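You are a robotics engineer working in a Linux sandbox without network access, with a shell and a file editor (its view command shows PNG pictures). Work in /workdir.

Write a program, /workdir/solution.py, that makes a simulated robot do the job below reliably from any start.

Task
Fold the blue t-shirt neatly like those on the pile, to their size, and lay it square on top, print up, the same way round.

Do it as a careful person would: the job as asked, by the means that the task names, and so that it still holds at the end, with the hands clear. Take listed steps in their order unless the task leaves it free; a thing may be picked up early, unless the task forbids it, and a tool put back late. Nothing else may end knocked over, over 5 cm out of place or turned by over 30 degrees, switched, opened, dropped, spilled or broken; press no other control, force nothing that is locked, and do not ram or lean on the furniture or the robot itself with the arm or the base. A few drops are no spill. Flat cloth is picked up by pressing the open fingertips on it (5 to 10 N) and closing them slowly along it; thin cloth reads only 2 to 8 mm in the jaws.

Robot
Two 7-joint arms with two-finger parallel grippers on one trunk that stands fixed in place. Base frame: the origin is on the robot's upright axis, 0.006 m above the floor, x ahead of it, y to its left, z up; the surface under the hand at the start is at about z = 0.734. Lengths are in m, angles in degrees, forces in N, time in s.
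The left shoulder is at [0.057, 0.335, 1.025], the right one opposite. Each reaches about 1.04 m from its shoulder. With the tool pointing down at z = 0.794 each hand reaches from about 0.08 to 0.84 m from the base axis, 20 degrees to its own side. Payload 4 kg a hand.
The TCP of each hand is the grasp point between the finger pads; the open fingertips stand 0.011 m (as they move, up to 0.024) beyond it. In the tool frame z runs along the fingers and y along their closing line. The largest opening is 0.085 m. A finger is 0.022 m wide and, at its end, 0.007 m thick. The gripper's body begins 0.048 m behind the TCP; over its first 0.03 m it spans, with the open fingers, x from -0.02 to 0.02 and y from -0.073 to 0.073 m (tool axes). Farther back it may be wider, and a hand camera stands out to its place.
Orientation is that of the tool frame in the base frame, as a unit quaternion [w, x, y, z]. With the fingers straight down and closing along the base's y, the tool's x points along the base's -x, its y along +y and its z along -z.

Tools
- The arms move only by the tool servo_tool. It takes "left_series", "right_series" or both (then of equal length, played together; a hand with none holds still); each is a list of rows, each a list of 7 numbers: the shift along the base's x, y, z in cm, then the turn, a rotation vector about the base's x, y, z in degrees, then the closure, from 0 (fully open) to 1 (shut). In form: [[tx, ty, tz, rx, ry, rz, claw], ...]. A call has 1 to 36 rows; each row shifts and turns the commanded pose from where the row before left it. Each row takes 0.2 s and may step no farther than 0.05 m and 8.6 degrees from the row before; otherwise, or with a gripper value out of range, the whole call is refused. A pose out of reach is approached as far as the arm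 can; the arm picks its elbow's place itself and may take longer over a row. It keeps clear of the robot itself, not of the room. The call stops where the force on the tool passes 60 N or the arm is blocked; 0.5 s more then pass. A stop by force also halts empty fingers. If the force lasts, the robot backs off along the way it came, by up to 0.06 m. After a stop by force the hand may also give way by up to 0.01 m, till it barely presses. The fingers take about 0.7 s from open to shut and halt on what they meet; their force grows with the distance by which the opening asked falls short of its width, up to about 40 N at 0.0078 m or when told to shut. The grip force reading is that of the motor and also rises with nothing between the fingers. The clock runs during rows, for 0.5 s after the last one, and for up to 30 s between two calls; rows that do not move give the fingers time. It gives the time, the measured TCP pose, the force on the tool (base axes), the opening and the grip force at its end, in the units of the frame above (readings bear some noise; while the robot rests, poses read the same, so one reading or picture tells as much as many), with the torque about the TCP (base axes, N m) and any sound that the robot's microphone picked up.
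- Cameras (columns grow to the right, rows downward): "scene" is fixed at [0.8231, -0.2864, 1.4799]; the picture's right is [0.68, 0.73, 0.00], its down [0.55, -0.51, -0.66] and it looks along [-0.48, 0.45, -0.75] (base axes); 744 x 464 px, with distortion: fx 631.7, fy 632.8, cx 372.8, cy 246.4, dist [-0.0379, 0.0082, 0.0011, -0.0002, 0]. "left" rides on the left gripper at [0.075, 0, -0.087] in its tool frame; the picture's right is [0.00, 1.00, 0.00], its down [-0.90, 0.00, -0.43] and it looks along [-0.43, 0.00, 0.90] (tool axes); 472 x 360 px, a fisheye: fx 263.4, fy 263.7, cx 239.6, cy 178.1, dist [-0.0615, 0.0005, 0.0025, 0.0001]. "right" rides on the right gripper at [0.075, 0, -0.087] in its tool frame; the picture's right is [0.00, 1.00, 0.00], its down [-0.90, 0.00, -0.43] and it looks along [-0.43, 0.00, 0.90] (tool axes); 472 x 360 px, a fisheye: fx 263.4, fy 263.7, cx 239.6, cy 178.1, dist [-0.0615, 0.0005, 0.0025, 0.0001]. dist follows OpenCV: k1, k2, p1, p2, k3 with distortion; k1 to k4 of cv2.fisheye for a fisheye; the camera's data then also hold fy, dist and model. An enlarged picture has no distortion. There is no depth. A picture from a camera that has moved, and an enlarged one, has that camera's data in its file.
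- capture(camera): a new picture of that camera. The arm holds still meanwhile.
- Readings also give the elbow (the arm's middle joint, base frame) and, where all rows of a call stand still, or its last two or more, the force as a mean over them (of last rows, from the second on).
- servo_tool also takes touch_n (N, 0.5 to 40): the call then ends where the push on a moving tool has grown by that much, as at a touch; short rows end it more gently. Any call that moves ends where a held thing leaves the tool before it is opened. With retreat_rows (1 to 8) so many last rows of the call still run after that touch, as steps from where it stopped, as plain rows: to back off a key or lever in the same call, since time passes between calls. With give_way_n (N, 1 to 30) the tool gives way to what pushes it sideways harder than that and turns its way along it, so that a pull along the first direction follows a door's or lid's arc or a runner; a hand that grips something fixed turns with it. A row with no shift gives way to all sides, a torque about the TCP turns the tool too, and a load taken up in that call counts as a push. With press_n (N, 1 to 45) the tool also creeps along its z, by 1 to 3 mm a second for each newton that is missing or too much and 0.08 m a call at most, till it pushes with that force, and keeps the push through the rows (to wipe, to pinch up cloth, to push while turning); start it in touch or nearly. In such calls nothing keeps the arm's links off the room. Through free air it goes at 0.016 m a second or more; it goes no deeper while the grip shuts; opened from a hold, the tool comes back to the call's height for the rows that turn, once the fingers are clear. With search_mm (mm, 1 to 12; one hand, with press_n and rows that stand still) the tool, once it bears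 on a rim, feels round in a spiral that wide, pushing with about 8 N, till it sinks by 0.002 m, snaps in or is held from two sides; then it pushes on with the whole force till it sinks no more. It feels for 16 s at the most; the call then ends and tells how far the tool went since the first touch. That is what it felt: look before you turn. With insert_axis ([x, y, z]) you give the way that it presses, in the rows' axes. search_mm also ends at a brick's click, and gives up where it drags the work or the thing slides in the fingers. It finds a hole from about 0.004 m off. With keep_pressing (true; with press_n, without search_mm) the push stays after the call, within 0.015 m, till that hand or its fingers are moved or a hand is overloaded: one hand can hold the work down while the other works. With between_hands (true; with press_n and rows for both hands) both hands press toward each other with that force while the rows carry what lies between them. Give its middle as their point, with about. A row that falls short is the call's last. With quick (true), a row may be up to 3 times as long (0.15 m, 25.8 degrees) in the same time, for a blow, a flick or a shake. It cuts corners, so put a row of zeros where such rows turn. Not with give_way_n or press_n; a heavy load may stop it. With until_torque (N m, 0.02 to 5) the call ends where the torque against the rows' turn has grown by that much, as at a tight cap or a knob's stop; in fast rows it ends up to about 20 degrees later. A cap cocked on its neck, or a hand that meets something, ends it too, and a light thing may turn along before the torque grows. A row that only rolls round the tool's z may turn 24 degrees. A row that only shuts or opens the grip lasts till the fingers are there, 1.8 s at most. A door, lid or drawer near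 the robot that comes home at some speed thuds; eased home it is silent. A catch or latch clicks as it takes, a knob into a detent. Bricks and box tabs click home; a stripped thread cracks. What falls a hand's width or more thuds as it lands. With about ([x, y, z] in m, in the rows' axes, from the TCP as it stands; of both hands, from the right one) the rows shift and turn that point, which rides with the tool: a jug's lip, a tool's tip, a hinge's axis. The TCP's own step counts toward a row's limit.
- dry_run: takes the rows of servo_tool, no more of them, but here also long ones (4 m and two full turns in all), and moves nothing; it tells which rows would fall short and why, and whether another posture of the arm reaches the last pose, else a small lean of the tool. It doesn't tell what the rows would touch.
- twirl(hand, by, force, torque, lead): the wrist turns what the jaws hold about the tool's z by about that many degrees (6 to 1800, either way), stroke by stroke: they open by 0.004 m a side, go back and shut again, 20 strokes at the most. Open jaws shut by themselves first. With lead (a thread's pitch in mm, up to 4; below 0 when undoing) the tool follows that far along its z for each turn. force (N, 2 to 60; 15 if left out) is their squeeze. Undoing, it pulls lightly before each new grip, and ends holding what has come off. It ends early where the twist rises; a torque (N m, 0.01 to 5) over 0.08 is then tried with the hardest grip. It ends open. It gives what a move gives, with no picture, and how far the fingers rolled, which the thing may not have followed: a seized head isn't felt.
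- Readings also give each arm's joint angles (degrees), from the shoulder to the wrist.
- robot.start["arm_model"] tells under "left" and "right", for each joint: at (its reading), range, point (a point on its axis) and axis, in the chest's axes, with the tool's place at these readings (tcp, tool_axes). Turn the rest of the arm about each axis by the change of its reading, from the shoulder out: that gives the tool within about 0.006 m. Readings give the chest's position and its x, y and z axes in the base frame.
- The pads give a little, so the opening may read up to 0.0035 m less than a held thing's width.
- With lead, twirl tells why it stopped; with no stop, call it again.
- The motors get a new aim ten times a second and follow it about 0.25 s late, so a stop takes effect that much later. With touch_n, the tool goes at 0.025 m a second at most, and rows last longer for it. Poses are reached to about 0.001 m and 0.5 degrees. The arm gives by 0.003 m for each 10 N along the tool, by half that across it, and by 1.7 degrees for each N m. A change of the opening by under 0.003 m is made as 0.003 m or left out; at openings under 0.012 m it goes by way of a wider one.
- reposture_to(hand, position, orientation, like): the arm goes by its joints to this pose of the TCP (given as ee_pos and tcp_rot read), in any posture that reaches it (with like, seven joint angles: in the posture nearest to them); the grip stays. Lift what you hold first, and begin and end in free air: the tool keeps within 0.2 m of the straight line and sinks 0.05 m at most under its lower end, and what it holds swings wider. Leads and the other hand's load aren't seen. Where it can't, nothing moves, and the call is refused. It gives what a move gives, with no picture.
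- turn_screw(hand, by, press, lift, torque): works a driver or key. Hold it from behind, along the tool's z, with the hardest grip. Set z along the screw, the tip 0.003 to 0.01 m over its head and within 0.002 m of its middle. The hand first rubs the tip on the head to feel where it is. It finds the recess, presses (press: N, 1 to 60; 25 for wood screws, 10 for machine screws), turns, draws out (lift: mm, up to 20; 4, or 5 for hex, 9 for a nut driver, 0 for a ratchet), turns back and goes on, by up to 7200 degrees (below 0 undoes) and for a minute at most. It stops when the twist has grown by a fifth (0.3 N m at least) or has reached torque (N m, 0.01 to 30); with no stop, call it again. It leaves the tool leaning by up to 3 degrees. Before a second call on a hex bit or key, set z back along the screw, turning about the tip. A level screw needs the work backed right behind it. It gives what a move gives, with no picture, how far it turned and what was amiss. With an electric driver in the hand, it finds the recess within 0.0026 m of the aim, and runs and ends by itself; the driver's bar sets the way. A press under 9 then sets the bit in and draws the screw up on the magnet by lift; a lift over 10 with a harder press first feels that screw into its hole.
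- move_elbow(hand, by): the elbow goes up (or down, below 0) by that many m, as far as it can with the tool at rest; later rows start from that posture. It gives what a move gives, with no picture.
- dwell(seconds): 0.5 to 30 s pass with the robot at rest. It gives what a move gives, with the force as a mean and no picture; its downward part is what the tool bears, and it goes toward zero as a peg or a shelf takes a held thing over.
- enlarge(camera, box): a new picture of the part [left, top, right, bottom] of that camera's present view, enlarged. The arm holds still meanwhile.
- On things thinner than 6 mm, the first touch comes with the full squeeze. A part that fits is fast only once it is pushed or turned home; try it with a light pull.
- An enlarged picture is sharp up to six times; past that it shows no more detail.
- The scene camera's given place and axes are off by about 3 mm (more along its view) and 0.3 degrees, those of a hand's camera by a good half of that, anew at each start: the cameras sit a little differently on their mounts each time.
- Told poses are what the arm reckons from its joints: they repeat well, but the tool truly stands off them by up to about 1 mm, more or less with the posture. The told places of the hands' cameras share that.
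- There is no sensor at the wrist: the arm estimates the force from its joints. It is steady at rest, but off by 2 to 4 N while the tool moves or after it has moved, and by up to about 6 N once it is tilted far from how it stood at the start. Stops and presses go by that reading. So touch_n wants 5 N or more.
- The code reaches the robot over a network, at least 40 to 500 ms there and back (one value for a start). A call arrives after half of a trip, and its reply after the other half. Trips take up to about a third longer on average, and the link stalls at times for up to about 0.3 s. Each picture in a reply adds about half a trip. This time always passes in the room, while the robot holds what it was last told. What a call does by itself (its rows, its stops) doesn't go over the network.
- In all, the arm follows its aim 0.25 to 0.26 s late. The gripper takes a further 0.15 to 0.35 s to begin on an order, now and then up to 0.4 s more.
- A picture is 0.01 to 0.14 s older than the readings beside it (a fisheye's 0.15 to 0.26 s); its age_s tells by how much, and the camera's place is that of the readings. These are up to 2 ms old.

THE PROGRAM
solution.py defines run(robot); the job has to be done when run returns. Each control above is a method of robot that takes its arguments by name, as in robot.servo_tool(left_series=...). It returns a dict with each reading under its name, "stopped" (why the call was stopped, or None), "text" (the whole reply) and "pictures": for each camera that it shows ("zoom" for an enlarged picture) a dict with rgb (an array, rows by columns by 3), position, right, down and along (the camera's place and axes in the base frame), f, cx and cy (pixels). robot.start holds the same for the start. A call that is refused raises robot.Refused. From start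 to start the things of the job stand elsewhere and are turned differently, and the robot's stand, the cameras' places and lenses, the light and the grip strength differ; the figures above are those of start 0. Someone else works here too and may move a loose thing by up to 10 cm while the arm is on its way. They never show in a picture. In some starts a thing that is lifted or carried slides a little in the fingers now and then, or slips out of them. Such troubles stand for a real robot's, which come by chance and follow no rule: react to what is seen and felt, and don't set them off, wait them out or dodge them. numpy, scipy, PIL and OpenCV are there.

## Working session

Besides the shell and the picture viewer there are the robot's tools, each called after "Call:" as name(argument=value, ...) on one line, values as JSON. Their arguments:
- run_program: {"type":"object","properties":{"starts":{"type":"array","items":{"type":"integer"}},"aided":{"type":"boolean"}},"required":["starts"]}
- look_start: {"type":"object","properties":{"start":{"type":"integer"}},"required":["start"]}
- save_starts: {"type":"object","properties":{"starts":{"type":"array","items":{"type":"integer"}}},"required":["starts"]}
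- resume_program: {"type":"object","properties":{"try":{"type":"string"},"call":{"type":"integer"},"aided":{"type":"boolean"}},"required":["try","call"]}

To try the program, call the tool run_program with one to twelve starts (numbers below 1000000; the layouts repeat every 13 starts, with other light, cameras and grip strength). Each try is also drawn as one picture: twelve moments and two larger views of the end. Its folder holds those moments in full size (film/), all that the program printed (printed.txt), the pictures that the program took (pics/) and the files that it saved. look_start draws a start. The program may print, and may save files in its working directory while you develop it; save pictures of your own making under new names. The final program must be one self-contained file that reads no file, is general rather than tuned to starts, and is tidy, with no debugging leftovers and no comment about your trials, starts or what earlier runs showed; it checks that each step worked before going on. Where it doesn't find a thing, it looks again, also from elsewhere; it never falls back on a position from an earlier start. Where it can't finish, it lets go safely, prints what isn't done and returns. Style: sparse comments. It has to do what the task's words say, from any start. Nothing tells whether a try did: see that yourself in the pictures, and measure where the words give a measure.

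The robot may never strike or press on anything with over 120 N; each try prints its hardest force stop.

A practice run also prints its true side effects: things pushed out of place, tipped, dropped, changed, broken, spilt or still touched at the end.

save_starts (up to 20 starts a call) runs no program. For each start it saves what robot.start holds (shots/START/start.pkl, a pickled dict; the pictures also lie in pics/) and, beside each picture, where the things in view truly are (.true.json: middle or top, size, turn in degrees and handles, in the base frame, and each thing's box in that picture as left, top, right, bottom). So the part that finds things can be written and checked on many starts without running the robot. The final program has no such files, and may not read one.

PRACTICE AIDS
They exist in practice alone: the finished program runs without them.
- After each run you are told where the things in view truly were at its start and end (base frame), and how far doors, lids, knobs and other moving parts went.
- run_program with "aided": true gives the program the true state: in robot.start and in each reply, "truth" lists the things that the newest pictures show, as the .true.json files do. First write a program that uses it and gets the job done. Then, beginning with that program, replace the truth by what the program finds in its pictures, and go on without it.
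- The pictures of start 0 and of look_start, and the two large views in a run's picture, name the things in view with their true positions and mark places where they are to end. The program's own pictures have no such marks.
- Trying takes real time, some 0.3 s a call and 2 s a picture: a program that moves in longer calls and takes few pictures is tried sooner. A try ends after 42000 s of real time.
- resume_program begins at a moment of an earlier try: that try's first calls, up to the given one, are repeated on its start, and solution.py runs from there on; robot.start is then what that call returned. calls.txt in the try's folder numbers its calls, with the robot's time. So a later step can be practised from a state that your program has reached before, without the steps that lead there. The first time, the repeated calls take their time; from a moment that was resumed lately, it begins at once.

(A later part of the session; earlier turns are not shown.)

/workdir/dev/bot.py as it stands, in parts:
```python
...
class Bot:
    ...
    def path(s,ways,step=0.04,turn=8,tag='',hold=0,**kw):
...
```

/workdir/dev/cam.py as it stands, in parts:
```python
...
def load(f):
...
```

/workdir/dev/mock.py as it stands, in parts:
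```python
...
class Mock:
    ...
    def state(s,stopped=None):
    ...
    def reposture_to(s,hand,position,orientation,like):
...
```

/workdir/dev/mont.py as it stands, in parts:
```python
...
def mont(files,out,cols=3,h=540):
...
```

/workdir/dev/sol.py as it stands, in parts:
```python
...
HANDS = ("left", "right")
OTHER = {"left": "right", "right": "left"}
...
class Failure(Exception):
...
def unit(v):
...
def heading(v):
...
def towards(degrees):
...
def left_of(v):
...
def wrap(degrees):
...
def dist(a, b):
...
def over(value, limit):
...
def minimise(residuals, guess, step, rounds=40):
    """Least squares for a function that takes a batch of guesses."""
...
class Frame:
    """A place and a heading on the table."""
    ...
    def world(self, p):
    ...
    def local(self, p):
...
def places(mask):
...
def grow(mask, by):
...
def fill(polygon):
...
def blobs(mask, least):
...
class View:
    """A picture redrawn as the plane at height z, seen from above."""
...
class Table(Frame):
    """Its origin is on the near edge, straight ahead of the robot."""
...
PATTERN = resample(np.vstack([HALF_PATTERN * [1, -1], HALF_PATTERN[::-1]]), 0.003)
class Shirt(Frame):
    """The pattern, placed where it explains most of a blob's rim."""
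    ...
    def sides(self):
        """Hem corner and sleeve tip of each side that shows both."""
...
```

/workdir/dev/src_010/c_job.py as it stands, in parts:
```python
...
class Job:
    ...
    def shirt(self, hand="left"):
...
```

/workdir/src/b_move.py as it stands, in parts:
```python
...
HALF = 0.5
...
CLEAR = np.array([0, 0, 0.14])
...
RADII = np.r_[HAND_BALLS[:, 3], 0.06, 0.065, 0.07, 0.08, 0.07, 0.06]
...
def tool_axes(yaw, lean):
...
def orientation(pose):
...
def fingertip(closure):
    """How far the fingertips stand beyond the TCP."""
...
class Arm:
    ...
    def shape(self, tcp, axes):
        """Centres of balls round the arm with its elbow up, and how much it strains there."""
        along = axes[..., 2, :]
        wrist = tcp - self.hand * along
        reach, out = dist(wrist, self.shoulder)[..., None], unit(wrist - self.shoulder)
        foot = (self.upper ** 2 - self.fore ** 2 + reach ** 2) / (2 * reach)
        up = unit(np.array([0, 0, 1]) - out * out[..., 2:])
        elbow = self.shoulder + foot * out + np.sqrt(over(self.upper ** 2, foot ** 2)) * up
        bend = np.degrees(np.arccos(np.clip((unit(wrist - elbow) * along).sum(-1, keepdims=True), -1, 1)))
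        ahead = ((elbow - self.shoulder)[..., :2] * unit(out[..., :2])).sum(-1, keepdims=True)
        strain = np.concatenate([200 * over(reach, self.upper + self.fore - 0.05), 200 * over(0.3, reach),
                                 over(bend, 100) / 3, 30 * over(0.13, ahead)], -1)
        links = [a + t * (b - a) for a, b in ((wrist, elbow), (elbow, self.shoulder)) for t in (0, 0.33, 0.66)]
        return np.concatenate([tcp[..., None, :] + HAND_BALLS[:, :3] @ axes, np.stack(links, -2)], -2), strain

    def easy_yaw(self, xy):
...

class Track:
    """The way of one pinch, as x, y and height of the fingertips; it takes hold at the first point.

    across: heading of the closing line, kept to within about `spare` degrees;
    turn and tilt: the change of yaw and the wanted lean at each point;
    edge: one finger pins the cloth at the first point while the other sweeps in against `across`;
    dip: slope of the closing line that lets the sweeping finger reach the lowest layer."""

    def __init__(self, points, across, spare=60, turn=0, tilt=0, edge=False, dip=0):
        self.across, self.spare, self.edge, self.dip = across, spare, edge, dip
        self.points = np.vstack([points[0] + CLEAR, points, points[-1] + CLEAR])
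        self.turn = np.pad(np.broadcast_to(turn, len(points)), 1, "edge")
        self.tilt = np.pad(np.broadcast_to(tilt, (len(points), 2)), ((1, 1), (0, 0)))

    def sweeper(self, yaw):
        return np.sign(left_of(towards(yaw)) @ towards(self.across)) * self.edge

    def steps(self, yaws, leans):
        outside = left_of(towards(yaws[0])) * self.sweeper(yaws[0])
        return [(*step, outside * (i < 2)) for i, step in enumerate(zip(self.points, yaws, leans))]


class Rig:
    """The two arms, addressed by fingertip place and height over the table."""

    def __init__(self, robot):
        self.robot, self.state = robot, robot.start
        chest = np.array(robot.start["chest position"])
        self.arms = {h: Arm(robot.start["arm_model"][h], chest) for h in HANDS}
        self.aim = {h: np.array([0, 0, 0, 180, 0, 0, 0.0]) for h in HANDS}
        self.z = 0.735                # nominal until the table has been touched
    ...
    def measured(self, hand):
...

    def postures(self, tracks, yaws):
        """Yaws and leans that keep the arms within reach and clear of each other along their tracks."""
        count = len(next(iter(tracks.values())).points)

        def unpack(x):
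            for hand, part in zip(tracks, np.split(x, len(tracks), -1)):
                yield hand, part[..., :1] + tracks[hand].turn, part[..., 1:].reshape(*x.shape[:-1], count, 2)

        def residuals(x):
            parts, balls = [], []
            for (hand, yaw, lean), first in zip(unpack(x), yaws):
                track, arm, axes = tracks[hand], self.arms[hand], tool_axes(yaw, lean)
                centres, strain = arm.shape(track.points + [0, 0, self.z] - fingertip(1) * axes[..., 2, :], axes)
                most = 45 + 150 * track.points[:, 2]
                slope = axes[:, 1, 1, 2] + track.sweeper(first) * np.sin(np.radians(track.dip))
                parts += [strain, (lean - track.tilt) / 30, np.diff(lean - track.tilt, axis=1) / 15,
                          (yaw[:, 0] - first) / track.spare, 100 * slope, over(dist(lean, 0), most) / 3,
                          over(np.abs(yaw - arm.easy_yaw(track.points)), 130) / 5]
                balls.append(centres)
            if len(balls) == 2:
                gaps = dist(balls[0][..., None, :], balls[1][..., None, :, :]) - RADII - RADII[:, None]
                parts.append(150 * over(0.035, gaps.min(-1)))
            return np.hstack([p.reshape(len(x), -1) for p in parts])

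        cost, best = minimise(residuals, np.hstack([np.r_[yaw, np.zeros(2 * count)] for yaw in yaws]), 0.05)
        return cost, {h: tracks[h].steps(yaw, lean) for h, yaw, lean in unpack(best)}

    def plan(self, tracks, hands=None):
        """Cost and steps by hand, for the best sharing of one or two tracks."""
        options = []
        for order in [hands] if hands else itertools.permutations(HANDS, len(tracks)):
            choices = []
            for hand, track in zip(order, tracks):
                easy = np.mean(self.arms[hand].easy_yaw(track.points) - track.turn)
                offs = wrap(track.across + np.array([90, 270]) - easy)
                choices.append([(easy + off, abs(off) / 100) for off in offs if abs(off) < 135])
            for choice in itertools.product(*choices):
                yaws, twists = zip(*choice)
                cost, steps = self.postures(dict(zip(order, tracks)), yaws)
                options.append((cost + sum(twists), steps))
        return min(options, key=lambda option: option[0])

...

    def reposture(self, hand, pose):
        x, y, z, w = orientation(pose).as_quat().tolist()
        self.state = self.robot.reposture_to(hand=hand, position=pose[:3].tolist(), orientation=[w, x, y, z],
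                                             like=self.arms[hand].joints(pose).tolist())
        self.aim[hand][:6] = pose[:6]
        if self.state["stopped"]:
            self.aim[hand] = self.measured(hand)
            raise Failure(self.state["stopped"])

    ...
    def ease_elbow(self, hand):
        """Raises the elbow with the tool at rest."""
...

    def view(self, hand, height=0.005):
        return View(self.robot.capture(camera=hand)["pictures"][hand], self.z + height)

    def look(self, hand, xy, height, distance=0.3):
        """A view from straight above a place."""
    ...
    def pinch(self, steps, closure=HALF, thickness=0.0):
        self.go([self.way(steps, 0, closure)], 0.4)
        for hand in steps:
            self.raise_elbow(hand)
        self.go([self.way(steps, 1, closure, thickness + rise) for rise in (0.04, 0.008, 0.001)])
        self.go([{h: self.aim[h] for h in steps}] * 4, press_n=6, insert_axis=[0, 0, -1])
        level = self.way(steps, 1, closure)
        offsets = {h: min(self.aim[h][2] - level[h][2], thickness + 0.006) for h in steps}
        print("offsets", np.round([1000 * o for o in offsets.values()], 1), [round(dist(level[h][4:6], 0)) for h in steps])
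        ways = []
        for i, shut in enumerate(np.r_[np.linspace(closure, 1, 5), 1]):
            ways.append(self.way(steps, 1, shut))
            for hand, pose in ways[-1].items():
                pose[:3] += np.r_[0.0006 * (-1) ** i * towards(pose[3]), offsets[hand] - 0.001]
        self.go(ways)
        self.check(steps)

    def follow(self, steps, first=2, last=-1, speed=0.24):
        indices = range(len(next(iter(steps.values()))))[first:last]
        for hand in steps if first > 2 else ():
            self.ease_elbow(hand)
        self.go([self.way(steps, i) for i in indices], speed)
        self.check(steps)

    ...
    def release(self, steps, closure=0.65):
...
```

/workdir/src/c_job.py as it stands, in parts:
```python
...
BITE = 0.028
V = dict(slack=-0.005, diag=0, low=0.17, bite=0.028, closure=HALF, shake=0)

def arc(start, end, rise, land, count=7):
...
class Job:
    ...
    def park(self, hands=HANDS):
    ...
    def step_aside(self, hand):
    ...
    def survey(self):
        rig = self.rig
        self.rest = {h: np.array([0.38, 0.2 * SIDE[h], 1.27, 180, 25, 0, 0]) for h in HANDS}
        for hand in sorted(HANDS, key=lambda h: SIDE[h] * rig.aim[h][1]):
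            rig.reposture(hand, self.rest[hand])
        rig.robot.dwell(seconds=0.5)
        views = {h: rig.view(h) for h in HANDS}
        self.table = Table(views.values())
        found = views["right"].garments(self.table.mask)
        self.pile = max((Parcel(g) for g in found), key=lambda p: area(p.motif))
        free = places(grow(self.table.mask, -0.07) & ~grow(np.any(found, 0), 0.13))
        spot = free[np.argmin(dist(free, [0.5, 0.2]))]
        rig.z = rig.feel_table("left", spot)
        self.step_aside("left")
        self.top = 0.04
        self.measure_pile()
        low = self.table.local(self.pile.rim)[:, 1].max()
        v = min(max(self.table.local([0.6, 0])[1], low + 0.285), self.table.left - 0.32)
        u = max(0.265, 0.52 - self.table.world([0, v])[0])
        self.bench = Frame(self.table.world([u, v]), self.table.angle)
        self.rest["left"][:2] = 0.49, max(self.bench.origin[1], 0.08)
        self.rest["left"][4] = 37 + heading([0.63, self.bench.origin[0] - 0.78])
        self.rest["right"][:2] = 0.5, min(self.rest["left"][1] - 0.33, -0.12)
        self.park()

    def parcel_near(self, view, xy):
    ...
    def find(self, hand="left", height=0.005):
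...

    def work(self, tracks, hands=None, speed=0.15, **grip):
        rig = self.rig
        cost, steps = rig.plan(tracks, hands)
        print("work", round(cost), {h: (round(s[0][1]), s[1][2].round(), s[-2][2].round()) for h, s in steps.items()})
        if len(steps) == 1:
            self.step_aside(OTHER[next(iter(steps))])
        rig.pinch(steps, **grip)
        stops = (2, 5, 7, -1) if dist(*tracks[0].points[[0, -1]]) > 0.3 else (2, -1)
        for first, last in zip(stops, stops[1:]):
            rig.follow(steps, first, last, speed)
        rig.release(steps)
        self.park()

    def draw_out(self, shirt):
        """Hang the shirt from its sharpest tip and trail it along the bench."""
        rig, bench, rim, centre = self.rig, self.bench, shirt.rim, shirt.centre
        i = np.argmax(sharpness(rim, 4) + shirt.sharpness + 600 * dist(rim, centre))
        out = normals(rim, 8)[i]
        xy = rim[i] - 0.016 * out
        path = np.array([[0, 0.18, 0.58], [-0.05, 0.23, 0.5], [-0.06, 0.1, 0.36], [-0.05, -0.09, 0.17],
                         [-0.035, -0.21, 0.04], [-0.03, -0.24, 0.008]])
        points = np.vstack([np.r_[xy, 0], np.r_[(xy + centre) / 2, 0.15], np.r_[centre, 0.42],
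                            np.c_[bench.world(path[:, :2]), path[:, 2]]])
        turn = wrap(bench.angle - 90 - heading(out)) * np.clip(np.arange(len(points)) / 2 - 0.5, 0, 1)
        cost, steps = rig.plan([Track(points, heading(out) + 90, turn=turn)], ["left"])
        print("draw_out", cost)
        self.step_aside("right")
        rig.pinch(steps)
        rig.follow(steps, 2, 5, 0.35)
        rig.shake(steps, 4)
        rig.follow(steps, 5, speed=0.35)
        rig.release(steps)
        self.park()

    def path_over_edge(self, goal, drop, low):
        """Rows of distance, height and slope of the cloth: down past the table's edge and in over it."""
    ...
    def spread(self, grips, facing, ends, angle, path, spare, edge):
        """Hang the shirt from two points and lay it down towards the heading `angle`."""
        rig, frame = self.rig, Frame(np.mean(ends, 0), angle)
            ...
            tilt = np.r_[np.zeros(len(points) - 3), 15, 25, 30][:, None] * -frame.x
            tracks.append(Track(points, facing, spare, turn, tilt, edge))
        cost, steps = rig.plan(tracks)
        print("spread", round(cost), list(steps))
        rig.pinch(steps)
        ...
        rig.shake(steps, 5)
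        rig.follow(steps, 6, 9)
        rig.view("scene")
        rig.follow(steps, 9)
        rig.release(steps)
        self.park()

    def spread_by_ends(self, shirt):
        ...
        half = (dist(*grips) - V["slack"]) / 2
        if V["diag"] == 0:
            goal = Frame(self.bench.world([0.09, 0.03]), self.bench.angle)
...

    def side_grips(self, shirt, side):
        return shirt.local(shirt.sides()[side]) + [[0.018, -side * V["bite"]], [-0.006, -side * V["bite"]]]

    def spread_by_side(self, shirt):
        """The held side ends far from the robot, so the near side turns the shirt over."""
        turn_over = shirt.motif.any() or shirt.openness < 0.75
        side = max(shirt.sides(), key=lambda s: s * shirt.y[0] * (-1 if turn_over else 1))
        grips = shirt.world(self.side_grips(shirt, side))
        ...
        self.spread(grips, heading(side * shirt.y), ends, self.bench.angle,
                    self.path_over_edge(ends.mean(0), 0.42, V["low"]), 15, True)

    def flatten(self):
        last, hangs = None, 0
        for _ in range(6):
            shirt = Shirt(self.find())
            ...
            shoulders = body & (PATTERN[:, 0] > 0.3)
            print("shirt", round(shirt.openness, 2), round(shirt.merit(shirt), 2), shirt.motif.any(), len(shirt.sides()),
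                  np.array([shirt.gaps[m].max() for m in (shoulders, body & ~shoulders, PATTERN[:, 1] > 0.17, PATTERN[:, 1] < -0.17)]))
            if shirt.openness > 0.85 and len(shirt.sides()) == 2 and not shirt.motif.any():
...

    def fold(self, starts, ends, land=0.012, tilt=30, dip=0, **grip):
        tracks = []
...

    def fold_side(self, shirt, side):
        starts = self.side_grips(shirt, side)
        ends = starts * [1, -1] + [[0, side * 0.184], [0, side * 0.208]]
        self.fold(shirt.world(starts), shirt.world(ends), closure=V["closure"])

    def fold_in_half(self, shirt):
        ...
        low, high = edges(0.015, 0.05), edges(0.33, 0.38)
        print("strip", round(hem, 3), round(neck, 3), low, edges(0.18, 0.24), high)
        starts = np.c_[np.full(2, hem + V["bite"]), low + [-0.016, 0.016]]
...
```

View /workdir/v/m.png

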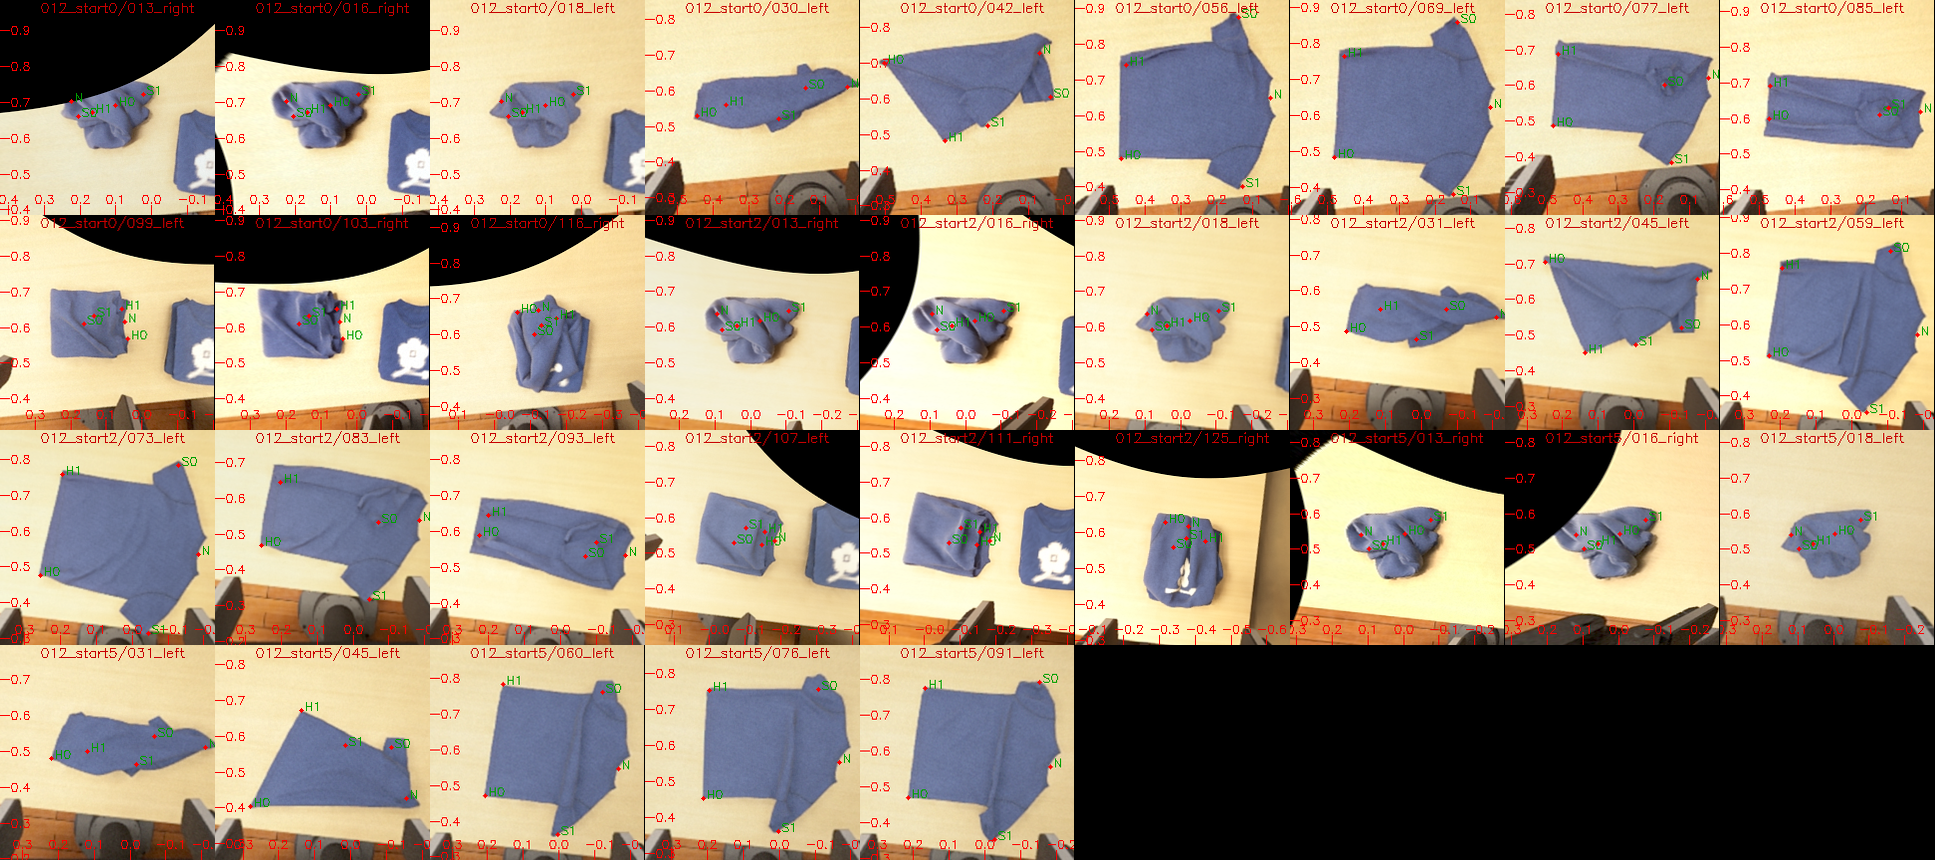

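```bash
cd /workdir && cp -r src dev/src_012 && python3 - <<'PY'
import re
p='src/b_move.py'; s=open(p).read()
def rep(a,b,cnt=1):
    global s
    assert s.count(a)>=1,a
    s=s.replace(a,b,cnt)
def cut(a,b,new):
    global s
    i=s.index(a); j=s.index(b,i) if b else len(s)
    s=s[:i]+new+s[j:]
rep('''200 * over(reach, self.upper + self.fore - 0.05), 200 * over(0.3, reach),
                                 over(bend, 100) / 3, 30''','''200 * over(reach, self.upper + self.fore - 0.04), 200 * over(0.3, reach),
                                 over(bend, 100) / 3, over(22, bend) / 8, 30''')
cut('class Track:','class Rig:','''class Track:
    """The way of one pinch, as x, y and height of the fingertips; it takes hold at the first point.

    across: heading of the closing line, kept to within about `spare` degrees;
    turn and tilt: the change of yaw and the wanted lean at each point;
    play: by about how many degrees the fingers may twist the held edge;
    edge: one finger pins the cloth at the first point while the other sweeps in against `across`;
    dip: slope of the closing line that lets the sweeping finger reach the lowest layer."""

    def __init__(self, points, across, spare=60, turn=0, tilt=0, play=50, edge=False, dip=0):
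        self.across, self.spare, self.play, self.edge, self.dip = across, spare, play, edge, dip
        self.points = np.vstack([points[0] + CLEAR, points, points[-1] + CLEAR])
        self.turn = np.pad(np.broadcast_to(turn, len(points)), 1, "edge")
        self.tilt = np.pad(np.broadcast_to(tilt, (len(points), 2)), ((1, 1), (0, 0)))

    def sweeper(self, yaw):
        return np.sign(left_of(towards(yaw)) @ towards(self.across)) * self.edge

    def steps(self, yaws, leans):
        outside = left_of(towards(yaws[1])) * self.sweeper(yaws[1])
        return [(*step, outside * (i < 2)) for i, step in enumerate(zip(self.points, yaws, leans))]


''')
cut('    def postures(','    def plan(','''    def postures(self, tracks, yaws):
        """Yaws and leans that keep the arms within reach and clear of each other along their tracks."""
        def unpack(x):
            for hand, part in zip(tracks, np.split(x.reshape(*x.shape[:-1], -1, 3), len(tracks), -2)):
                yield hand, part[..., 0], part[..., 1:]

        def residuals(x):
            parts, balls = [], []
            for (hand, yaw, lean), first in zip(unpack(x), yaws):
                track, arm, axes = tracks[hand], self.arms[hand], tool_axes(yaw, lean)
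                centres, strain = arm.shape(track.points + [0, 0, self.z] - fingertip(1) * axes[..., 2, :], axes)
                most = 45 + 150 * track.points[:, 2]
                slope = axes[:, 1, 1, 2] + track.sweeper(first) * np.sin(np.radians(track.dip))
                held = np.degrees((axes[..., :2] * towards(first + track.turn).T[:, None]).sum(-1))
                parts += [strain, (lean - track.tilt) / 30, np.diff(lean - track.tilt, axis=1) / 15,
                          (yaw[:, 1] - first) / track.spare, (held - held[:, 1:2]) / track.play, 100 * slope,
                          over(dist(lean, 0), most) / 3, over(np.abs(yaw - arm.easy_yaw(track.points)), 130) / 5]
                balls.append(centres)
            if len(balls) == 2:
                gaps = dist(balls[0][..., None, :], balls[1][..., None, :, :]) - RADII - RADII[:, None]
                parts.append(150 * over(0.035, gaps.min(-1)))
            return np.hstack([p.reshape(len(x), -1) for p in parts])

        guess = [np.outer(yaw + track.turn, [1, 0, 0]) for yaw, track in zip(yaws, tracks.values())]
        cost, best = minimise(residuals, np.ravel(guess), 0.05)
        return cost, {h: tracks[h].steps(yaw, lean) for h, yaw, lean in unpack(best)}

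''')
cut('    def reposture(','    def view(','''    def reposture(self, hand, pose, share=1.0):
        """Go to the pose with the elbow up, or that share of the way up."""
        x, y, z, w = orientation(pose).as_quat().tolist()
        like = share * self.arms[hand].joints(pose) + (1 - share) * np.array(self.state[hand + "_joint angles"])
        try:
            self.state = self.robot.reposture_to(hand=hand, position=pose[:3].tolist(), orientation=[w, x, y, z],
                                                 like=like.tolist())
        except self.robot.Refused:
            return False
        self.aim[hand][:6] = pose[:6]
        if self.state["stopped"]:
            self.aim[hand] = self.measured(hand)
            raise Failure(self.state["stopped"])
        return True

    def raise_elbow(self, hand):
        joints, pose = wrap(np.array(self.state[hand + "_joint angles"])), self.aim[hand].copy()
        if (abs(joints[2]) > 30 or joints[5] < -20) and not self.reposture(hand, pose):
            for share in (0.33, 0.5, 1):
                self.reposture(hand, pose, share)

''')
rep('''        for hand in steps if first > 2 else ():
            self.ease_elbow(hand)
''','')
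rep('''[round(dist(level[h][4:6], 0)) for h in steps])''','''[round(dist(level[h][4:6], 0)) for h in steps])  # dev''')
open(p,'w').write(s)

p='src/c_job.py'; s=open(p).read()
cut('V = dict(','\n\n\ndef arc','V = dict(slack=-0.005, bite=0.022, closure=0.58, cbite=0.028, cdip=12, inset=0.02, far=1.3, ctilt=35, pull=0)  # dev')
rep("v = min(max(self.table.local([0.6, 0])[1], low + 0.285), self.table.left - 0.32)","v = min(max(self.table.local([0.6, 0.1])[1], low + 0.285), self.table.left - 0.29)")
cut('    def work(','    def draw_out(','''    def work(self, tracks, hands=None, speed=0.15, **grip):
        rig = self.rig
        cost, steps = rig.plan(tracks, hands)
        print("work", round(cost), {h: (round(s[1][1]), s[1][2].round(), s[-2][2].round()) for h, s in steps.items()})  # dev
        if len(steps) == 1:
            self.step_aside(OTHER[next(iter(steps))])
        rig.pinch(steps, **grip)
        rig.follow(steps, speed=speed)
        rig.release(steps)
        self.park()

''')
rep('''[[0, 0.18, 0.58], [-0.05, 0.23, 0.5], [-0.06, 0.1, 0.36], [-0.05, -0.09, 0.17],
                         [-0.035, -0.21, 0.04], [-0.03, -0.24, 0.008]]''','''[[0, -0.12, 0.58], [-0.05, -0.17, 0.5], [-0.06, -0.04, 0.36], [-0.05, 0.13, 0.17],
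                         [-0.035, 0.23, 0.04], [-0.03, 0.26, 0.008]]''')
rep("wrap(bench.angle - 90 - heading(out))","wrap(bench.angle + 90 - heading(out))")
rep('print("draw_out", cost)','print("draw_out", cost)  # dev')
rep('print("spread", round(cost), list(steps))','print("spread", round(cost), list(steps))  # dev')
rep('''        rig.follow(steps, 6, 9)
        rig.view("scene")
        rig.follow(steps, 9)
''','''        rig.follow(steps, 6)
''')
cut('        if V["diag"] == 0:','    def side_grips','''        goal = Frame(self.bench.world([0.09, 0.02]), self.bench.angle)
        self.spread(grips, heading(grips[0] - grips[1]) - 90, goal.world([[0, half], [0, -half]]), goal.angle,
                    self.path_over_edge(goal.origin, 0.28, 0.12), 40, False)

''')
rep('V["low"]','0.22')
rep('''        turn_over = shirt.motif.any() or shirt.openness < 0.75
''','''        far_sleeve = PATTERN[:, 1] * np.sign(shirt.y[0]) > 0.17
        turn_over = shirt.motif.any() or shirt.openness < 0.9 or shirt.gaps[far_sleeve].max() > 0.022
''')
rep('''len(shirt.sides()),
                  np.array''','''len(shirt.sides()), np.array''')
rep('''PATTERN[:, 1] < -0.17)]))''','''PATTERN[:, 1] < -0.17)]))  # dev''')
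rep('for _ in range(6):','for _ in range(7):')
rep("[[0, side * 0.184], [0, side * 0.208]]","[[0, side * 0.181], [0, side * 0.19]]")
cut('    def fold(self','    def fold_side','''    def fold(self, starts, ends, land=0.012, tilt=30, dip=0, drag=0.0, **grip):
        """Carry an edge over in an arc, after dragging the whole garment by it if that is asked."""
        tracks = []
        for start, end in zip(starts, ends):
            out = unit(start - end)
            points = arc(start + drag * out, end + drag * out, 0.4 * dist(start, end), land)
            if drag:
                points[0], points[1] = np.r_[start, 0], np.r_[start + 0.67 * drag * out, 0.02 + 0.7 * drag]
            lean = np.linspace(0, tilt, len(points))[:, None] * out
            tracks.append(Track(points, heading(out), 15, tilt=lean, play=30, edge=True, dip=dip))
        self.work(tracks, **grip)

''')
cut('        print("strip"',None,'''        print("strip", round(hem, 3), round(neck, 3), low, edges(0.18, 0.24), high)  # dev
        crease = neck - 0.224
        drag = min(over(shirt.world([crease, 0])[1], 0.1), 0.17)
        drag = drag if drag > 0.02 else 0.0
        starts = np.c_[np.full(2, hem + BITE), low + [-0.016, 0.016]]
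        ends = starts * [-1, 1] + [2 * crease - 0.012, high.mean() - low.mean()]
        self.fold(shirt.world(starts), shirt.world(ends), land=0.022, dip=7, drag=drag, thickness=0.001)
        return Frame(shirt.world([(neck + crease) / 2 - drag, high.mean()]), shirt.angle)

    def carry_tracks(self, parcel, goal):
        """Both corners of the fold: up, round, down behind the goal and back over it."""
        hang, back = parcel.length - V["cbite"], V["cbite"] - parcel.length / 2
        swing = wrap(goal.angle - parcel.angle + 180)
        up = [np.r_[parcel.world([back + x * hang, 0]), z * hang] for x, z in ((0, 0), (0.05, 0.35), (0.3, 0.8), (0.5, 1.4))]
        down = [np.r_[goal.world([back - 0.011 + x * hang, 0]), self.top + 0.012 + z * hang]
                for x, z in ((V["far"], 1.15), (V["far"], 0.76), (0.8, 0.66), (0.35, 0.42), (0.08, 0.17), (0, 0))]
        middle = np.vstack([up, np.linspace(up[-1], down[0], 4)[1:-1], down])
        turn = swing * np.r_[np.zeros(len(up)), 1 / 3, 2 / 3, np.ones(len(down))]
        tilt = V["ctilt"] * np.r_[np.zeros(len(middle) - 4), 0.3, 0.6, 0.85, 1][:, None] * goal.x
        half = parcel.width / 2 - V["inset"] + V["pull"] * (np.arange(len(turn)) > 0)
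        aside = np.c_[(half * towards(parcel.angle + 90 + turn)).T, 0 * turn]
        return [Track(middle + side * aside, parcel.angle + 180, 5, turn, tilt, 12, True, V["cdip"]) for side in (-1, 1)]

    def stack(self, parcel):
        rig = self.rig
        self.step_aside("left")
        pile = self.pile = self.parcel_near(rig.look("right", self.pile.origin, self.top - 0.007), self.pile.origin)
        print("pile", pile.origin, pile.angle, pile.length, pile.width)  # dev
        self.park()
        cost, steps = rig.plan(self.carry_tracks(parcel, pile), HANDS)
        print("stack", round(cost), *[f"\\n {h} " + " ".join(f"{y:.0f}({l[0]:.0f},{l[1]:.0f})" for _, y, l, _ in s) for h, s in steps.items()])  # dev
        rig.pinch(steps, 0.45, 0.002)
        rig.follow(steps, 2, 5, 0.15)
        rig.view("scene")  # dev
        rig.follow(steps, 5, 8, 0.2)
        rig.view("right")  # dev
        rig.follow(steps, 8, 11, 0.15)
        rig.view("scene")  # dev
        rig.follow(steps, 11, speed=0.12)
        rig.release(steps, HALF)
        self.park()
''')
open(p,'w').write(s)
PY
cat > dev/e5.py <<'E'
def experiment(job,n,robot):
    k=n%13; fake='fake' in vars(robot)
    V.update(slack=[-0.005,-0.015][k%2],cbite=[0.028,0.02][k//2%2],inset=[0.02,0.035,0.027][k%3],pull=[0,0.003][k//4%2]); print(V)
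    job.survey(); print(job.rig.z,job.bench.origin); B=job.bench
    if fake:
        job.spread_by_ends(Shirt(fill(B.world([[-0.13,-0.19],[0,-0.15],[0,0.1],[-0.03,0.27],[-0.13,0.1]]))))
        F=Frame(B.world([0.0,-0.21]),B.angle+90); job.find=lambda *a,**k:fill(F.world(PATTERN)); shirt=Shirt(job.find())
        shirt.openness=0.8; job.spread_by_side(shirt); job.find=lambda *a,**k:fill(F.world(np.clip(PATTERN,[-1,-0.092],[1,0.092])))
    else: shirt=job.flatten()
    far=int(np.sign(shirt.y[0])); job.fold_side(shirt,far); job.find(); job.fold_side(shirt,-far)
    G=job.fold_in_half(shirt)
    job.step_aside('right'); v=job.rig.look('left',G.origin,0.012)
    P=job.parcel_near(v,G.origin); print('parcel',G.local(P.origin),round(wrap(2*(P.angle-G.angle))/2,1),np.array([P.length,P.width,P.fullness]))
    if fake: Frame.__init__(P,G.origin,G.angle); P.length=0.225; P.width=0.185
    if abs(wrap(P.angle-G.angle))>90: Frame.__init__(P,P.origin,P.angle+180)
    job.stack(P)
    job.step_aside('left'); job.rig.look('right',job.pile.origin,job.top+0.012); job.park(); job.rig.view('right'); job.rig.view('scene')
E
./build.sh dev/e5.py && (python3 dev/mock.py 0 1 2 3 4 5 > /tmp/m1.txt 2>&1 & python3 dev/mock.py 6 7 8 9 10 11 > /tmp/m2.txt 2>&1; wait); cat /tmp/m1.txt /tmp/m2.txt | grep "^==\|LIMIT\|CLOSE\|^stack\|Error\|^ left\|^ right" | cut -c1-220
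```

```text
ValueError: cannot convert float NaN to integer
ValueError: cannot convert float NaN to integer
```

```bash
cd /workdir && tail -30 /tmp/m1.txt
```

```text
/workdir/solution.py:463: RuntimeWarning: divide by zero encountered in divide
  (yaw[:, 1] - first) / track.spare, (held - held[:, 1:2]) / track.play, 100 * slope,
/workdir/solution.py:463: RuntimeWarning: invalid value encountered in divide
  (yaw[:, 1] - first) / track.spare, (held - held[:, 1:2]) / track.play, 100 * slope,
/workdir/solution.py:57: RuntimeWarning: invalid value encountered in subtract
  slopes, before = r[1:] - r[0], (r[0] ** 2).sum()
{'slack': -0.005, 'bite': 0.022, 'closure': 0.58, 'cbite': 0.028, 'cdip': 12, 'inset': 0.02, 'far': 1.3, 'ctilt': 35, 'pull': 0}
pile 0.03989176470588229 [ 0.558 -0.16 ] -6.996956666075334 0.21821701401916238 0.17778589235684494
0.7401082352941177 [0.63  0.236]
Traceback (most recent call last):
  File "/workdir/dev/mock.py", line 62, in <module>
    try: experiment(j,i,m)
         ~~~~~~~~~~^^^^^^^
  File "/workdir/solution.py", line 881, in experiment
    job.spread_by_ends(Shirt(fill(B.world([[-0.13,-0.19],[0,-0.15],[0,0.1],[-0.03,0.27],[-0.13,0.1]]))))
    ~~~~~~~~~~~~~~~~~~^^^^^^^^^^^^^^^^^^^^^^^^^^^^^^^^^^^^^^^^^^^^^^^^^^^^^^^^^^^^^^^^^^^^^^^^^^^^^^^^^^
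  File "/workdir/solution.py", line 771, in spread_by_ends
    self.spread(grips, heading(grips[0] - grips[1]) - 90, goal.world([[0, half], [0, -half]]), goal.angle,
    ~~~~~~~~~~~^^^^^^^^^^^^^^^^^^^^^^^^^^^^^^^^^^^^^^^^^^^^^^^^^^^^^^^^^^^^^^^^^^^^^^^^^^^^^^^^^^^^^^^^^^^
  File "/workdir/solution.py", line 756, in spread
    print("spread", round(cost), list(steps))  # dev
                    ~~~~~^^^^^^
ValueError: cannot convert float NaN to integer
```

```bash
cd /workdir && sed -i 's/Track(points, facing, spare, turn, tilt, edge)/Track(points, facing, spare, turn, tilt, edge=edge)/' src/c_job.py && cat > dev/mk.sh <<'E'
#!/bin/bash
cd /workdir; export OMP_NUM_THREADS=1 OPENBLAS_NUM_THREADS=1
python3 dev/mock.py 0 1 2 3 4 5 > /tmp/m1.txt 2>&1 & python3 dev/mock.py 6 7 8 9 10 11 > /tmp/m2.txt 2>&1; wait
cat /tmp/m1.txt /tmp/m2.txt | grep "^==\|LIMIT\|CLOSE\|Error\|Failure$1" | cut -c1-200
E
chmod +x dev/mk.sh; ./build.sh dev/e5.py && dev/mk.sh '\|^stack\|^ left\|^ right'
```

```text
stack 32 
 left 184(3,2) 184(2,12) 184(1,3) 184(2,-4) 185(5,-10) 211(11,-11) 237(19,-8) 261(32,-7) 261(27,-5) 262(24,-2) 262(25,-3) 262(24,-4) 260(17,-11) 262(-15,-1) 
 right 192(19,15) 192(20,17) 193(17,15) 193(16,14) 192(16,15) 220(13,15) 246(9,15) 273(5,17) 272(1,18) 273(8,17) 274(13,16) 274(15,15) 281(22,2) 272(-8,15)
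== 0 [0.63 0.24] 162 wall 0.13 step_aside2 -0.53 0.03 5
  LIMIT spread_by_side/spread/follow left 2 [ 13. -18. -10.  75.  -3. 116.  64.] [0.21 0.23 1.29]
stack 27 
 left 172(-14,7) 173(-15,14) 172(-15,4) 171(-14,-4) 170(-11,-11) 200(-4,-17) 229(10,-21) 254(29,-28) 255(27,-24) 255(29,-18) 250(34,-18) 247(40,-18) 246(45,-19) 246(9,-16) 
 right 177(17,15) 178(16,12) 178(16,11) 178(15,12) 178(14,14) 208(10,13) 239(6,13) 270(3,13) 269(-1,13) 270(7,13) 271(12,14) 272(16,14) 272(13,17) 267(-17,16)
== 1 [0.52 0.1 ] 162 wall 0.05 stack/release4 -0.59 0.026 4
  LIMIT fold_side/fold/work/release left 5 [ 39.  46.  60. 116. -86.  57. -47.] [0.56 0.24 0.84]
stack 36 
 left 170(-2,4) 170(-2,12) 170(-3,1) 170(-2,-8) 170(1,-17) 200(8,-18) 229(23,-20) 252(44,-25) 254(42,-20) 258(37,-11) 255(38,-9) 252(41,-10) 252(44,-11) 252(9,-8) 
 right 177(25,15) 177(26,12) 178(23,11) 178(23,11) 178(19,12) 210(17,14) 241(12,17) 272(8,19) 272(5,20) 273(12,20) 275(20,19) 276(26,19) 275(23,21) 269(-9,23)
== 2 [0.6 0.1] 162 wall -0.07 stack/follow5 -0.54 0.02 4
stack 54 
 left 158(2,-2) 158(4,11) 158(3,-3) 158(1,-12) 159(6,-13) 198(12,-9) 238(24,-4) 271(42,1) 272(35,1) 266(28,3) 260(29,7) 257(34,9) 256(38,9) 256(9,-5) 
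 right 179(19,16) 178(26,12) 179(21,11) 178(16,14) 178(19,17) 219(15,16) 261(12,18) 302(11,22) 301(6,22) 302(9,25) 304(16,28) 303(22,30) 302(26,32) 299(-7,19)
  LIMIT stack/follow right 4 [-67.  48. -45. 117. -19.  23. 174.] [ 0.49 -0.41  0.83]
  LIMIT stack/release right 0 [-71.  52. -47. 119. -19.  19. 178.] [ 0.48 -0.41  0.82]
== 3 [0.62 0.11] 162 wall -0.06 stack/follow5 -0.59 0.021 4
stack 32 
 left 174(-5,5) 175(-4,12) 174(-5,3) 174(-5,-5) 174(-3,-13) 197(6,-20) 220(18,-26) 238(39,-34) 239(37,-30) 241(29,-22) 242(27,-19) 242(26,-17) 243(27,-15) 243(1,-6) 
 right 175(25,14) 176(24,11) 176(23,10) 176(22,12) 176(20,15) 200(17,14) 224(14,15) 248(10,17) 247(7,19) 249(13,16) 249(17,14) 249(18,15) 250(21,17) 244(-8,28)
== 4 [0.58 0.14] 161 wall 0.04 stack/release8 -0.54 0.026 5
stack 41 
 left 164(-4,6) 165(-4,13) 164(-4,4) 164(-4,-4) 164(-1,-11) 197(5,-13) 229(17,-16) 256(33,-22) 257(31,-19) 253(29,-11) 248(30,-10) 244(34,-15) 243(42,-10) 244(10,-11) 
 right 177(24,15) 178(24,12) 178(22,11) 178(22,13) 178(21,16) 213(15,15) 247(10,17) 281(6,19) 280(3,20) 282(12,20) 284(22,21) 282(30,23) 281(31,24) 279(-3,21)
  LIMIT stack/follow right 0 [-85.  29. -38. 124. -26.  37. 175.] [ 0.37 -0.49  0.88]
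  LIMIT stack/release right 0 [-101.   44.  -41.  133.  -28.   24.  194.] [ 0.31 -0.5   0.82]
== 5 [0.59 0.1 ] 162 wall -0.03 stack/follow5 -0.62 0.02 5
stack 38 
 left 168(1,3) 169(-0,12) 168(-0,2) 168(0,-6) 169(5,-12) 201(11,-14) 233(24,-14) 258(43,-19) 259(41,-15) 260(37,-5) 255(40,-3) 252(45,-3) 251(49,-4) 251(15,-6) 
 right 178(25,14) 179(25,12) 179(23,11) 179(22,12) 179(21,15) 213(16,15) 247(12,17) 280(8,20) 280(4,21) 281(12,21) 283(21,22) 285(29,23) 285(34,23) 279(-1,21)
  LIMIT stack/follow left 4 [  90.   63.   24.   65.   34.   47. -174.] [ 0.4  -0.3   0.83]
  LIMIT stack/release left 0 [  92.   65.   26.   66.   35.   46. -178.] [ 0.39 -0.3   0.81]
== 6 [0.61 0.1 ] 161 wall -0.03 stack/release3 -0.67 0.023 5
stack 53 
 left 176(14,1) 175(14,11) 176(12,1) 177(13,-6) 178(18,-13) 203(24,-16) 226(34,-18) 245(53,-24) 246(52,-20) 248(44,-10) 249(43,-8) 249(45,-8) 249(47,-9) 246(15,5) 
 right 174(42,13) 177(40,11) 177(38,10) 177(36,12) 174(36,15) 203(30,18) 228(25,22) 253(20,27) 252(15,30) 254(21,27) 256(27,25) 257(29,24) 255(25,24) 245(-2,38)
== 7 [0.72 0.14] 162 wall -0.05 stack/release8 -0.59 0.025 5
stack 63 
 left 171(6,3) 171(5,11) 171(4,3) 172(5,-4) 172(9,-10) 207(19,-13) 240(34,-12) 261(58,-16) 263(57,-13) 267(53,-3) 264(50,3) 261(50,6) 260(53,5) 260(28,-7) 
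 right 181(29,15) 182(29,14) 182(27,13) 182(26,14) 181(26,16) 219(22,17) 256(22,20) 293(26,25) 293(22,26) 293(21,28) 294(25,30) 295(30,31) 296(33,31) 288(-2,25)
== 8 [0.66 0.1 ] 161 wall -0.08 stack/release4 -0.64 0.025 5
stack 21 
 left 183(-2,3) 183(-3,12) 183(-2,4) 183(-1,-2) 183(1,-7) 213(8,-9) 243(20,-8) 269(38,-6) 270(35,-3) 271(32,-0) 269(34,1) 266(38,1) 265(41,1) 265(5,-2) 
 right 187(15,14) 187(17,14) 187(15,13) 187(14,14) 187(14,15) 218(12,13) 250(13,14) 281(17,17) 280(12,17) 281(16,18) 282(22,18) 283(28,19) 283(31,20) 278(-3,16)
== 9 [0.6  0.18] 161 wall 0.0 stack/release3 -0.5 0.031 5
stack 3132 
 left 185(-9,-24) 187(-6,10) 185(-9,-14) 185(-8,-19) 186(-0,-21) 221(12,-30) 257(42,-27) 253(56,-69) 259(52,-65) 254(45,-68) 250(38,-69) 248(32,-69) 247(30,-68) 246(34,-74) 
 right 194(9,15) 190(17,16) 191(11,20) 193(9,19) 192(14,19) 233(18,4) 272(14,3) 288(27,-17) 288(21,-18) 284(6,-22) 279(-11,-27) 275(1,-0) 274(13,7) 274(-10,-17)
  CLOSE stack/pinch 2 0.018 (3, 4)
  CLOSE stack/pinch 0 0.017 (3, 4)
  CLOSE stack/pinch 0 0.017 (3, 4)
  CLOSE stack/follow 0 0.019 (3, 4)
  CLOSE stack/follow 10 0.02 (3, 4)
  LIMIT stack/follow left 20 [  51.   83.   38.    2.  -29.   18. -130.] [ 0.72 -0.46  1.02]
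  LIMIT stack/follow left 0 [ 1867.  -649.   200.   307.  -739. -1457.   772.] [ 0.56 -0.38  0.77]
  CLOSE stack/follow 17 0.009 (6, 11)
  LIMIT stack/follow left 0 [ 4981. -2272.  7353.   496.  -692. -4685. -1636.] [-0.07  0.59  0.67]
  LIMIT stack/follow left 0 [ 4939. -2203.  7392.   468.  -671. -4670. -1617.] [ 0.3  -0.18  0.79]
  LIMIT stack/release left 0 [ 1966. -3291.  5813.  1688.  2454. -7064.  2239.] [0.31 0.6  1.39]
  LIMIT stack/park left 0 [ 1984. -3282.  5815.  1701.  2453. -7075.  2263.] [0.32 0.57 1.47]
== 10 [0.63 0.1 ] 180 wall 0.06 stack/release4 -0.89 0.009 5
stack 96 
 left 164(1,-1) 164(0,12) 164(-0,0) 164(0,-11) 164(4,-18) 202(12,-15) 239(28,-15) 263(50,-22) 264(49,-18) 259(48,-14) 254(47,-12) 250(43,-16) 249(51,-12) 250(27,-21) 
 right 177(26,12) 177(28,11) 178(25,10) 178(24,11) 179(22,12) 218(19,15) 259(16,19) 300(17,24) 300(11,25) 296(13,27) 291(19,29) 288(26,30) 287(27,31) 286(-8,21)
== 11 [0.62 0.1 ] 162 wall -0.08 stack/follow5 -0.68 0.022 5
```

```bash
cd /workdir && cat dev/mont.py | tail -8; python3 - <<'PY'
import sys,glob; sys.path.insert(0,'dev')
from mont import mont
import numpy as np
from PIL import Image
ims=[]
for s in range(13):
    f=sorted(glob.glob(f'runs/01[12]_start{s}/caps/005_right.png'))[-1]
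    ims.append(np.array(Image.open(f).convert('RGB')))
mont(ims,'v/m.png',5,270)
PY
```

```text
    w=max(i.width for i in ims); rows=(len(ims)+cols-1)//cols
    W=Image.new('RGB',(w*min(cols,len(ims)),h*rows))
    for k,i in enumerate(ims):
        if isinstance(files[k],str): ImageDraw.Draw(i).text((3,3),files[k].replace('runs/','').replace('pics/',''),fill=(0,255,0))
        W.paste(i,(k%cols*w,k//cols*h))
    W.save(out)
if __name__=='__main__':
    mont(sys.argv[3:],'/workdir/v/m.png',int(sys.argv[1]),int(sys.argv[2]))
```

View /workdir/v/m.png

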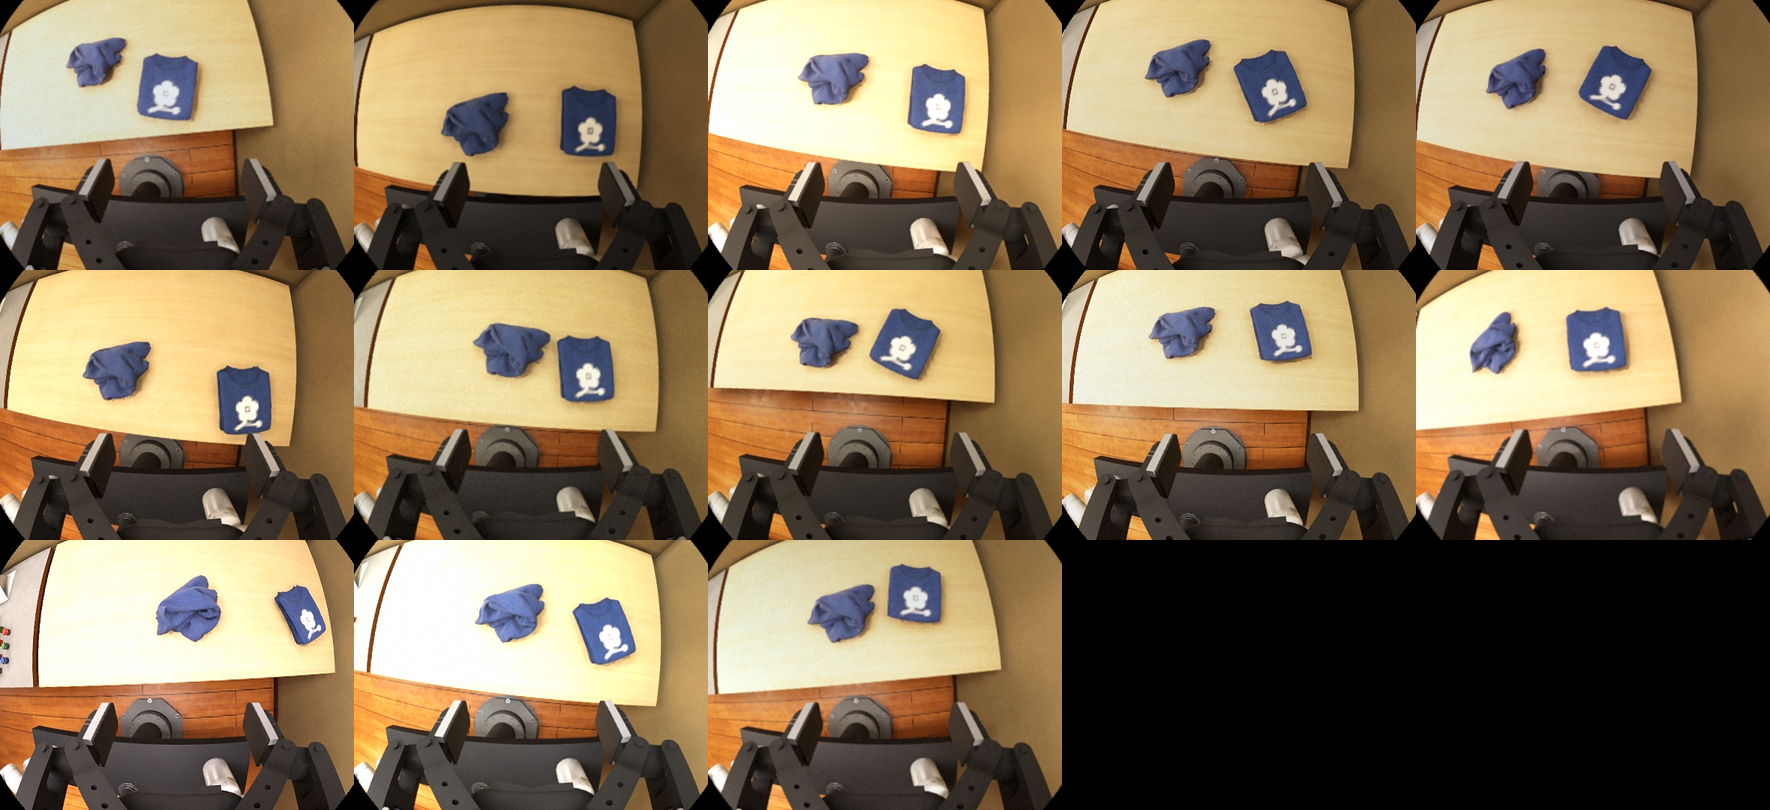

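```bash
cd /workdir && python3 - <<'PY'
import sys,glob; sys.path.insert(0,'dev')
import numpy as np, sol
from cam import load
for s in range(13):
    d=sorted(glob.glob(f'runs/01[12]_start{s}/caps/005_right.png'))[-1]
    p=load(d); l=load(d.replace('005_right','004_left'))
    T=sol.Table([sol.View(p,0.745),sol.View(l,0.745)])
    v=sol.View(p,0.0); r,g,b=np.moveaxis(v.rgb,-1,0); floor=v.seen&(r>1.55*g)&(r>60)
    pts=T.local(sol.places(sol.grow(floor,-0.004))); 
    print(s,round(T.angle,1),T.origin.round(2),np.round([T.depth,T.right,T.left,np.percentile(pts[:,1],0.1)],3))
PY
```

```text
0 5.5 [0.38 0.04] [ 0.682 -0.568  0.674 -0.782]Traceback (most recent call last):
  File "<stdin>", line 10, in <module>
    return _quantile_unchecked(
        a, q, axis, out, overwrite_input, method, keepdims, weights)
    return _ureduce(a,
                    func=_quantile_ureduce_func,
    ...<5 lines>...
                    overwrite_input=overwrite_input,
                    method=method)
    r = func(a, **kwargs)
    result = _quantile(arr,
                       quantiles=q,
    ...<2 lines>...
                       out=out,
                       weights=wgt)
    slices_having_nans = np.isnan(arr[-1, ...])
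                                  ~~~^^^^^^^^^
IndexError: index -1 is out of bounds for axis 0 with size 0
```

```bash
cd /workdir && python3 - <<'PY'
import sys,glob; sys.path.insert(0,'dev')
import numpy as np, sol
from cam import load
for s in [0,7,8,9,10,12]:
    d=sorted(glob.glob(f'runs/01[12]_start{s}/caps/005_right.png'))[-1]
    p=load(d); l=load(d.replace('005_right','004_left'))
    T=sol.Table([sol.View(p,0.745),sol.View(l,0.745)])
    v=sol.View(p,0.0); r,g,b=np.moveaxis(v.rgb,-1,0); floor=v.seen&(r>1.75*g)&(r>50)
    pts=T.local(sol.places(sol.blobs(sol.grow(floor,-0.004),0.001)[0])); 
    print(s,round(T.angle,1),T.origin.round(2),np.round([T.depth,T.right,T.left,np.percentile(pts[:,1],0.1)],3))
PY
```

```text
0 5.5 [0.38 0.04] [ 0.682 -0.568  0.674 -0.627]
7 -3.1 [ 0.44 -0.02] [ 0.671 -0.565  0.68  -0.619]
8 -1.2 [ 0.39 -0.01] [ 0.678 -0.63   0.609 -0.699]
9 6.5 [0.35 0.04] [ 0.695 -0.54   0.71  -0.599]
10 2.7 [0.37 0.02] [ 0.691 -0.9    0.358 -0.961]
12 4.8 [0.36 0.03] [ 0.679 -0.656  0.585 -0.719]
```

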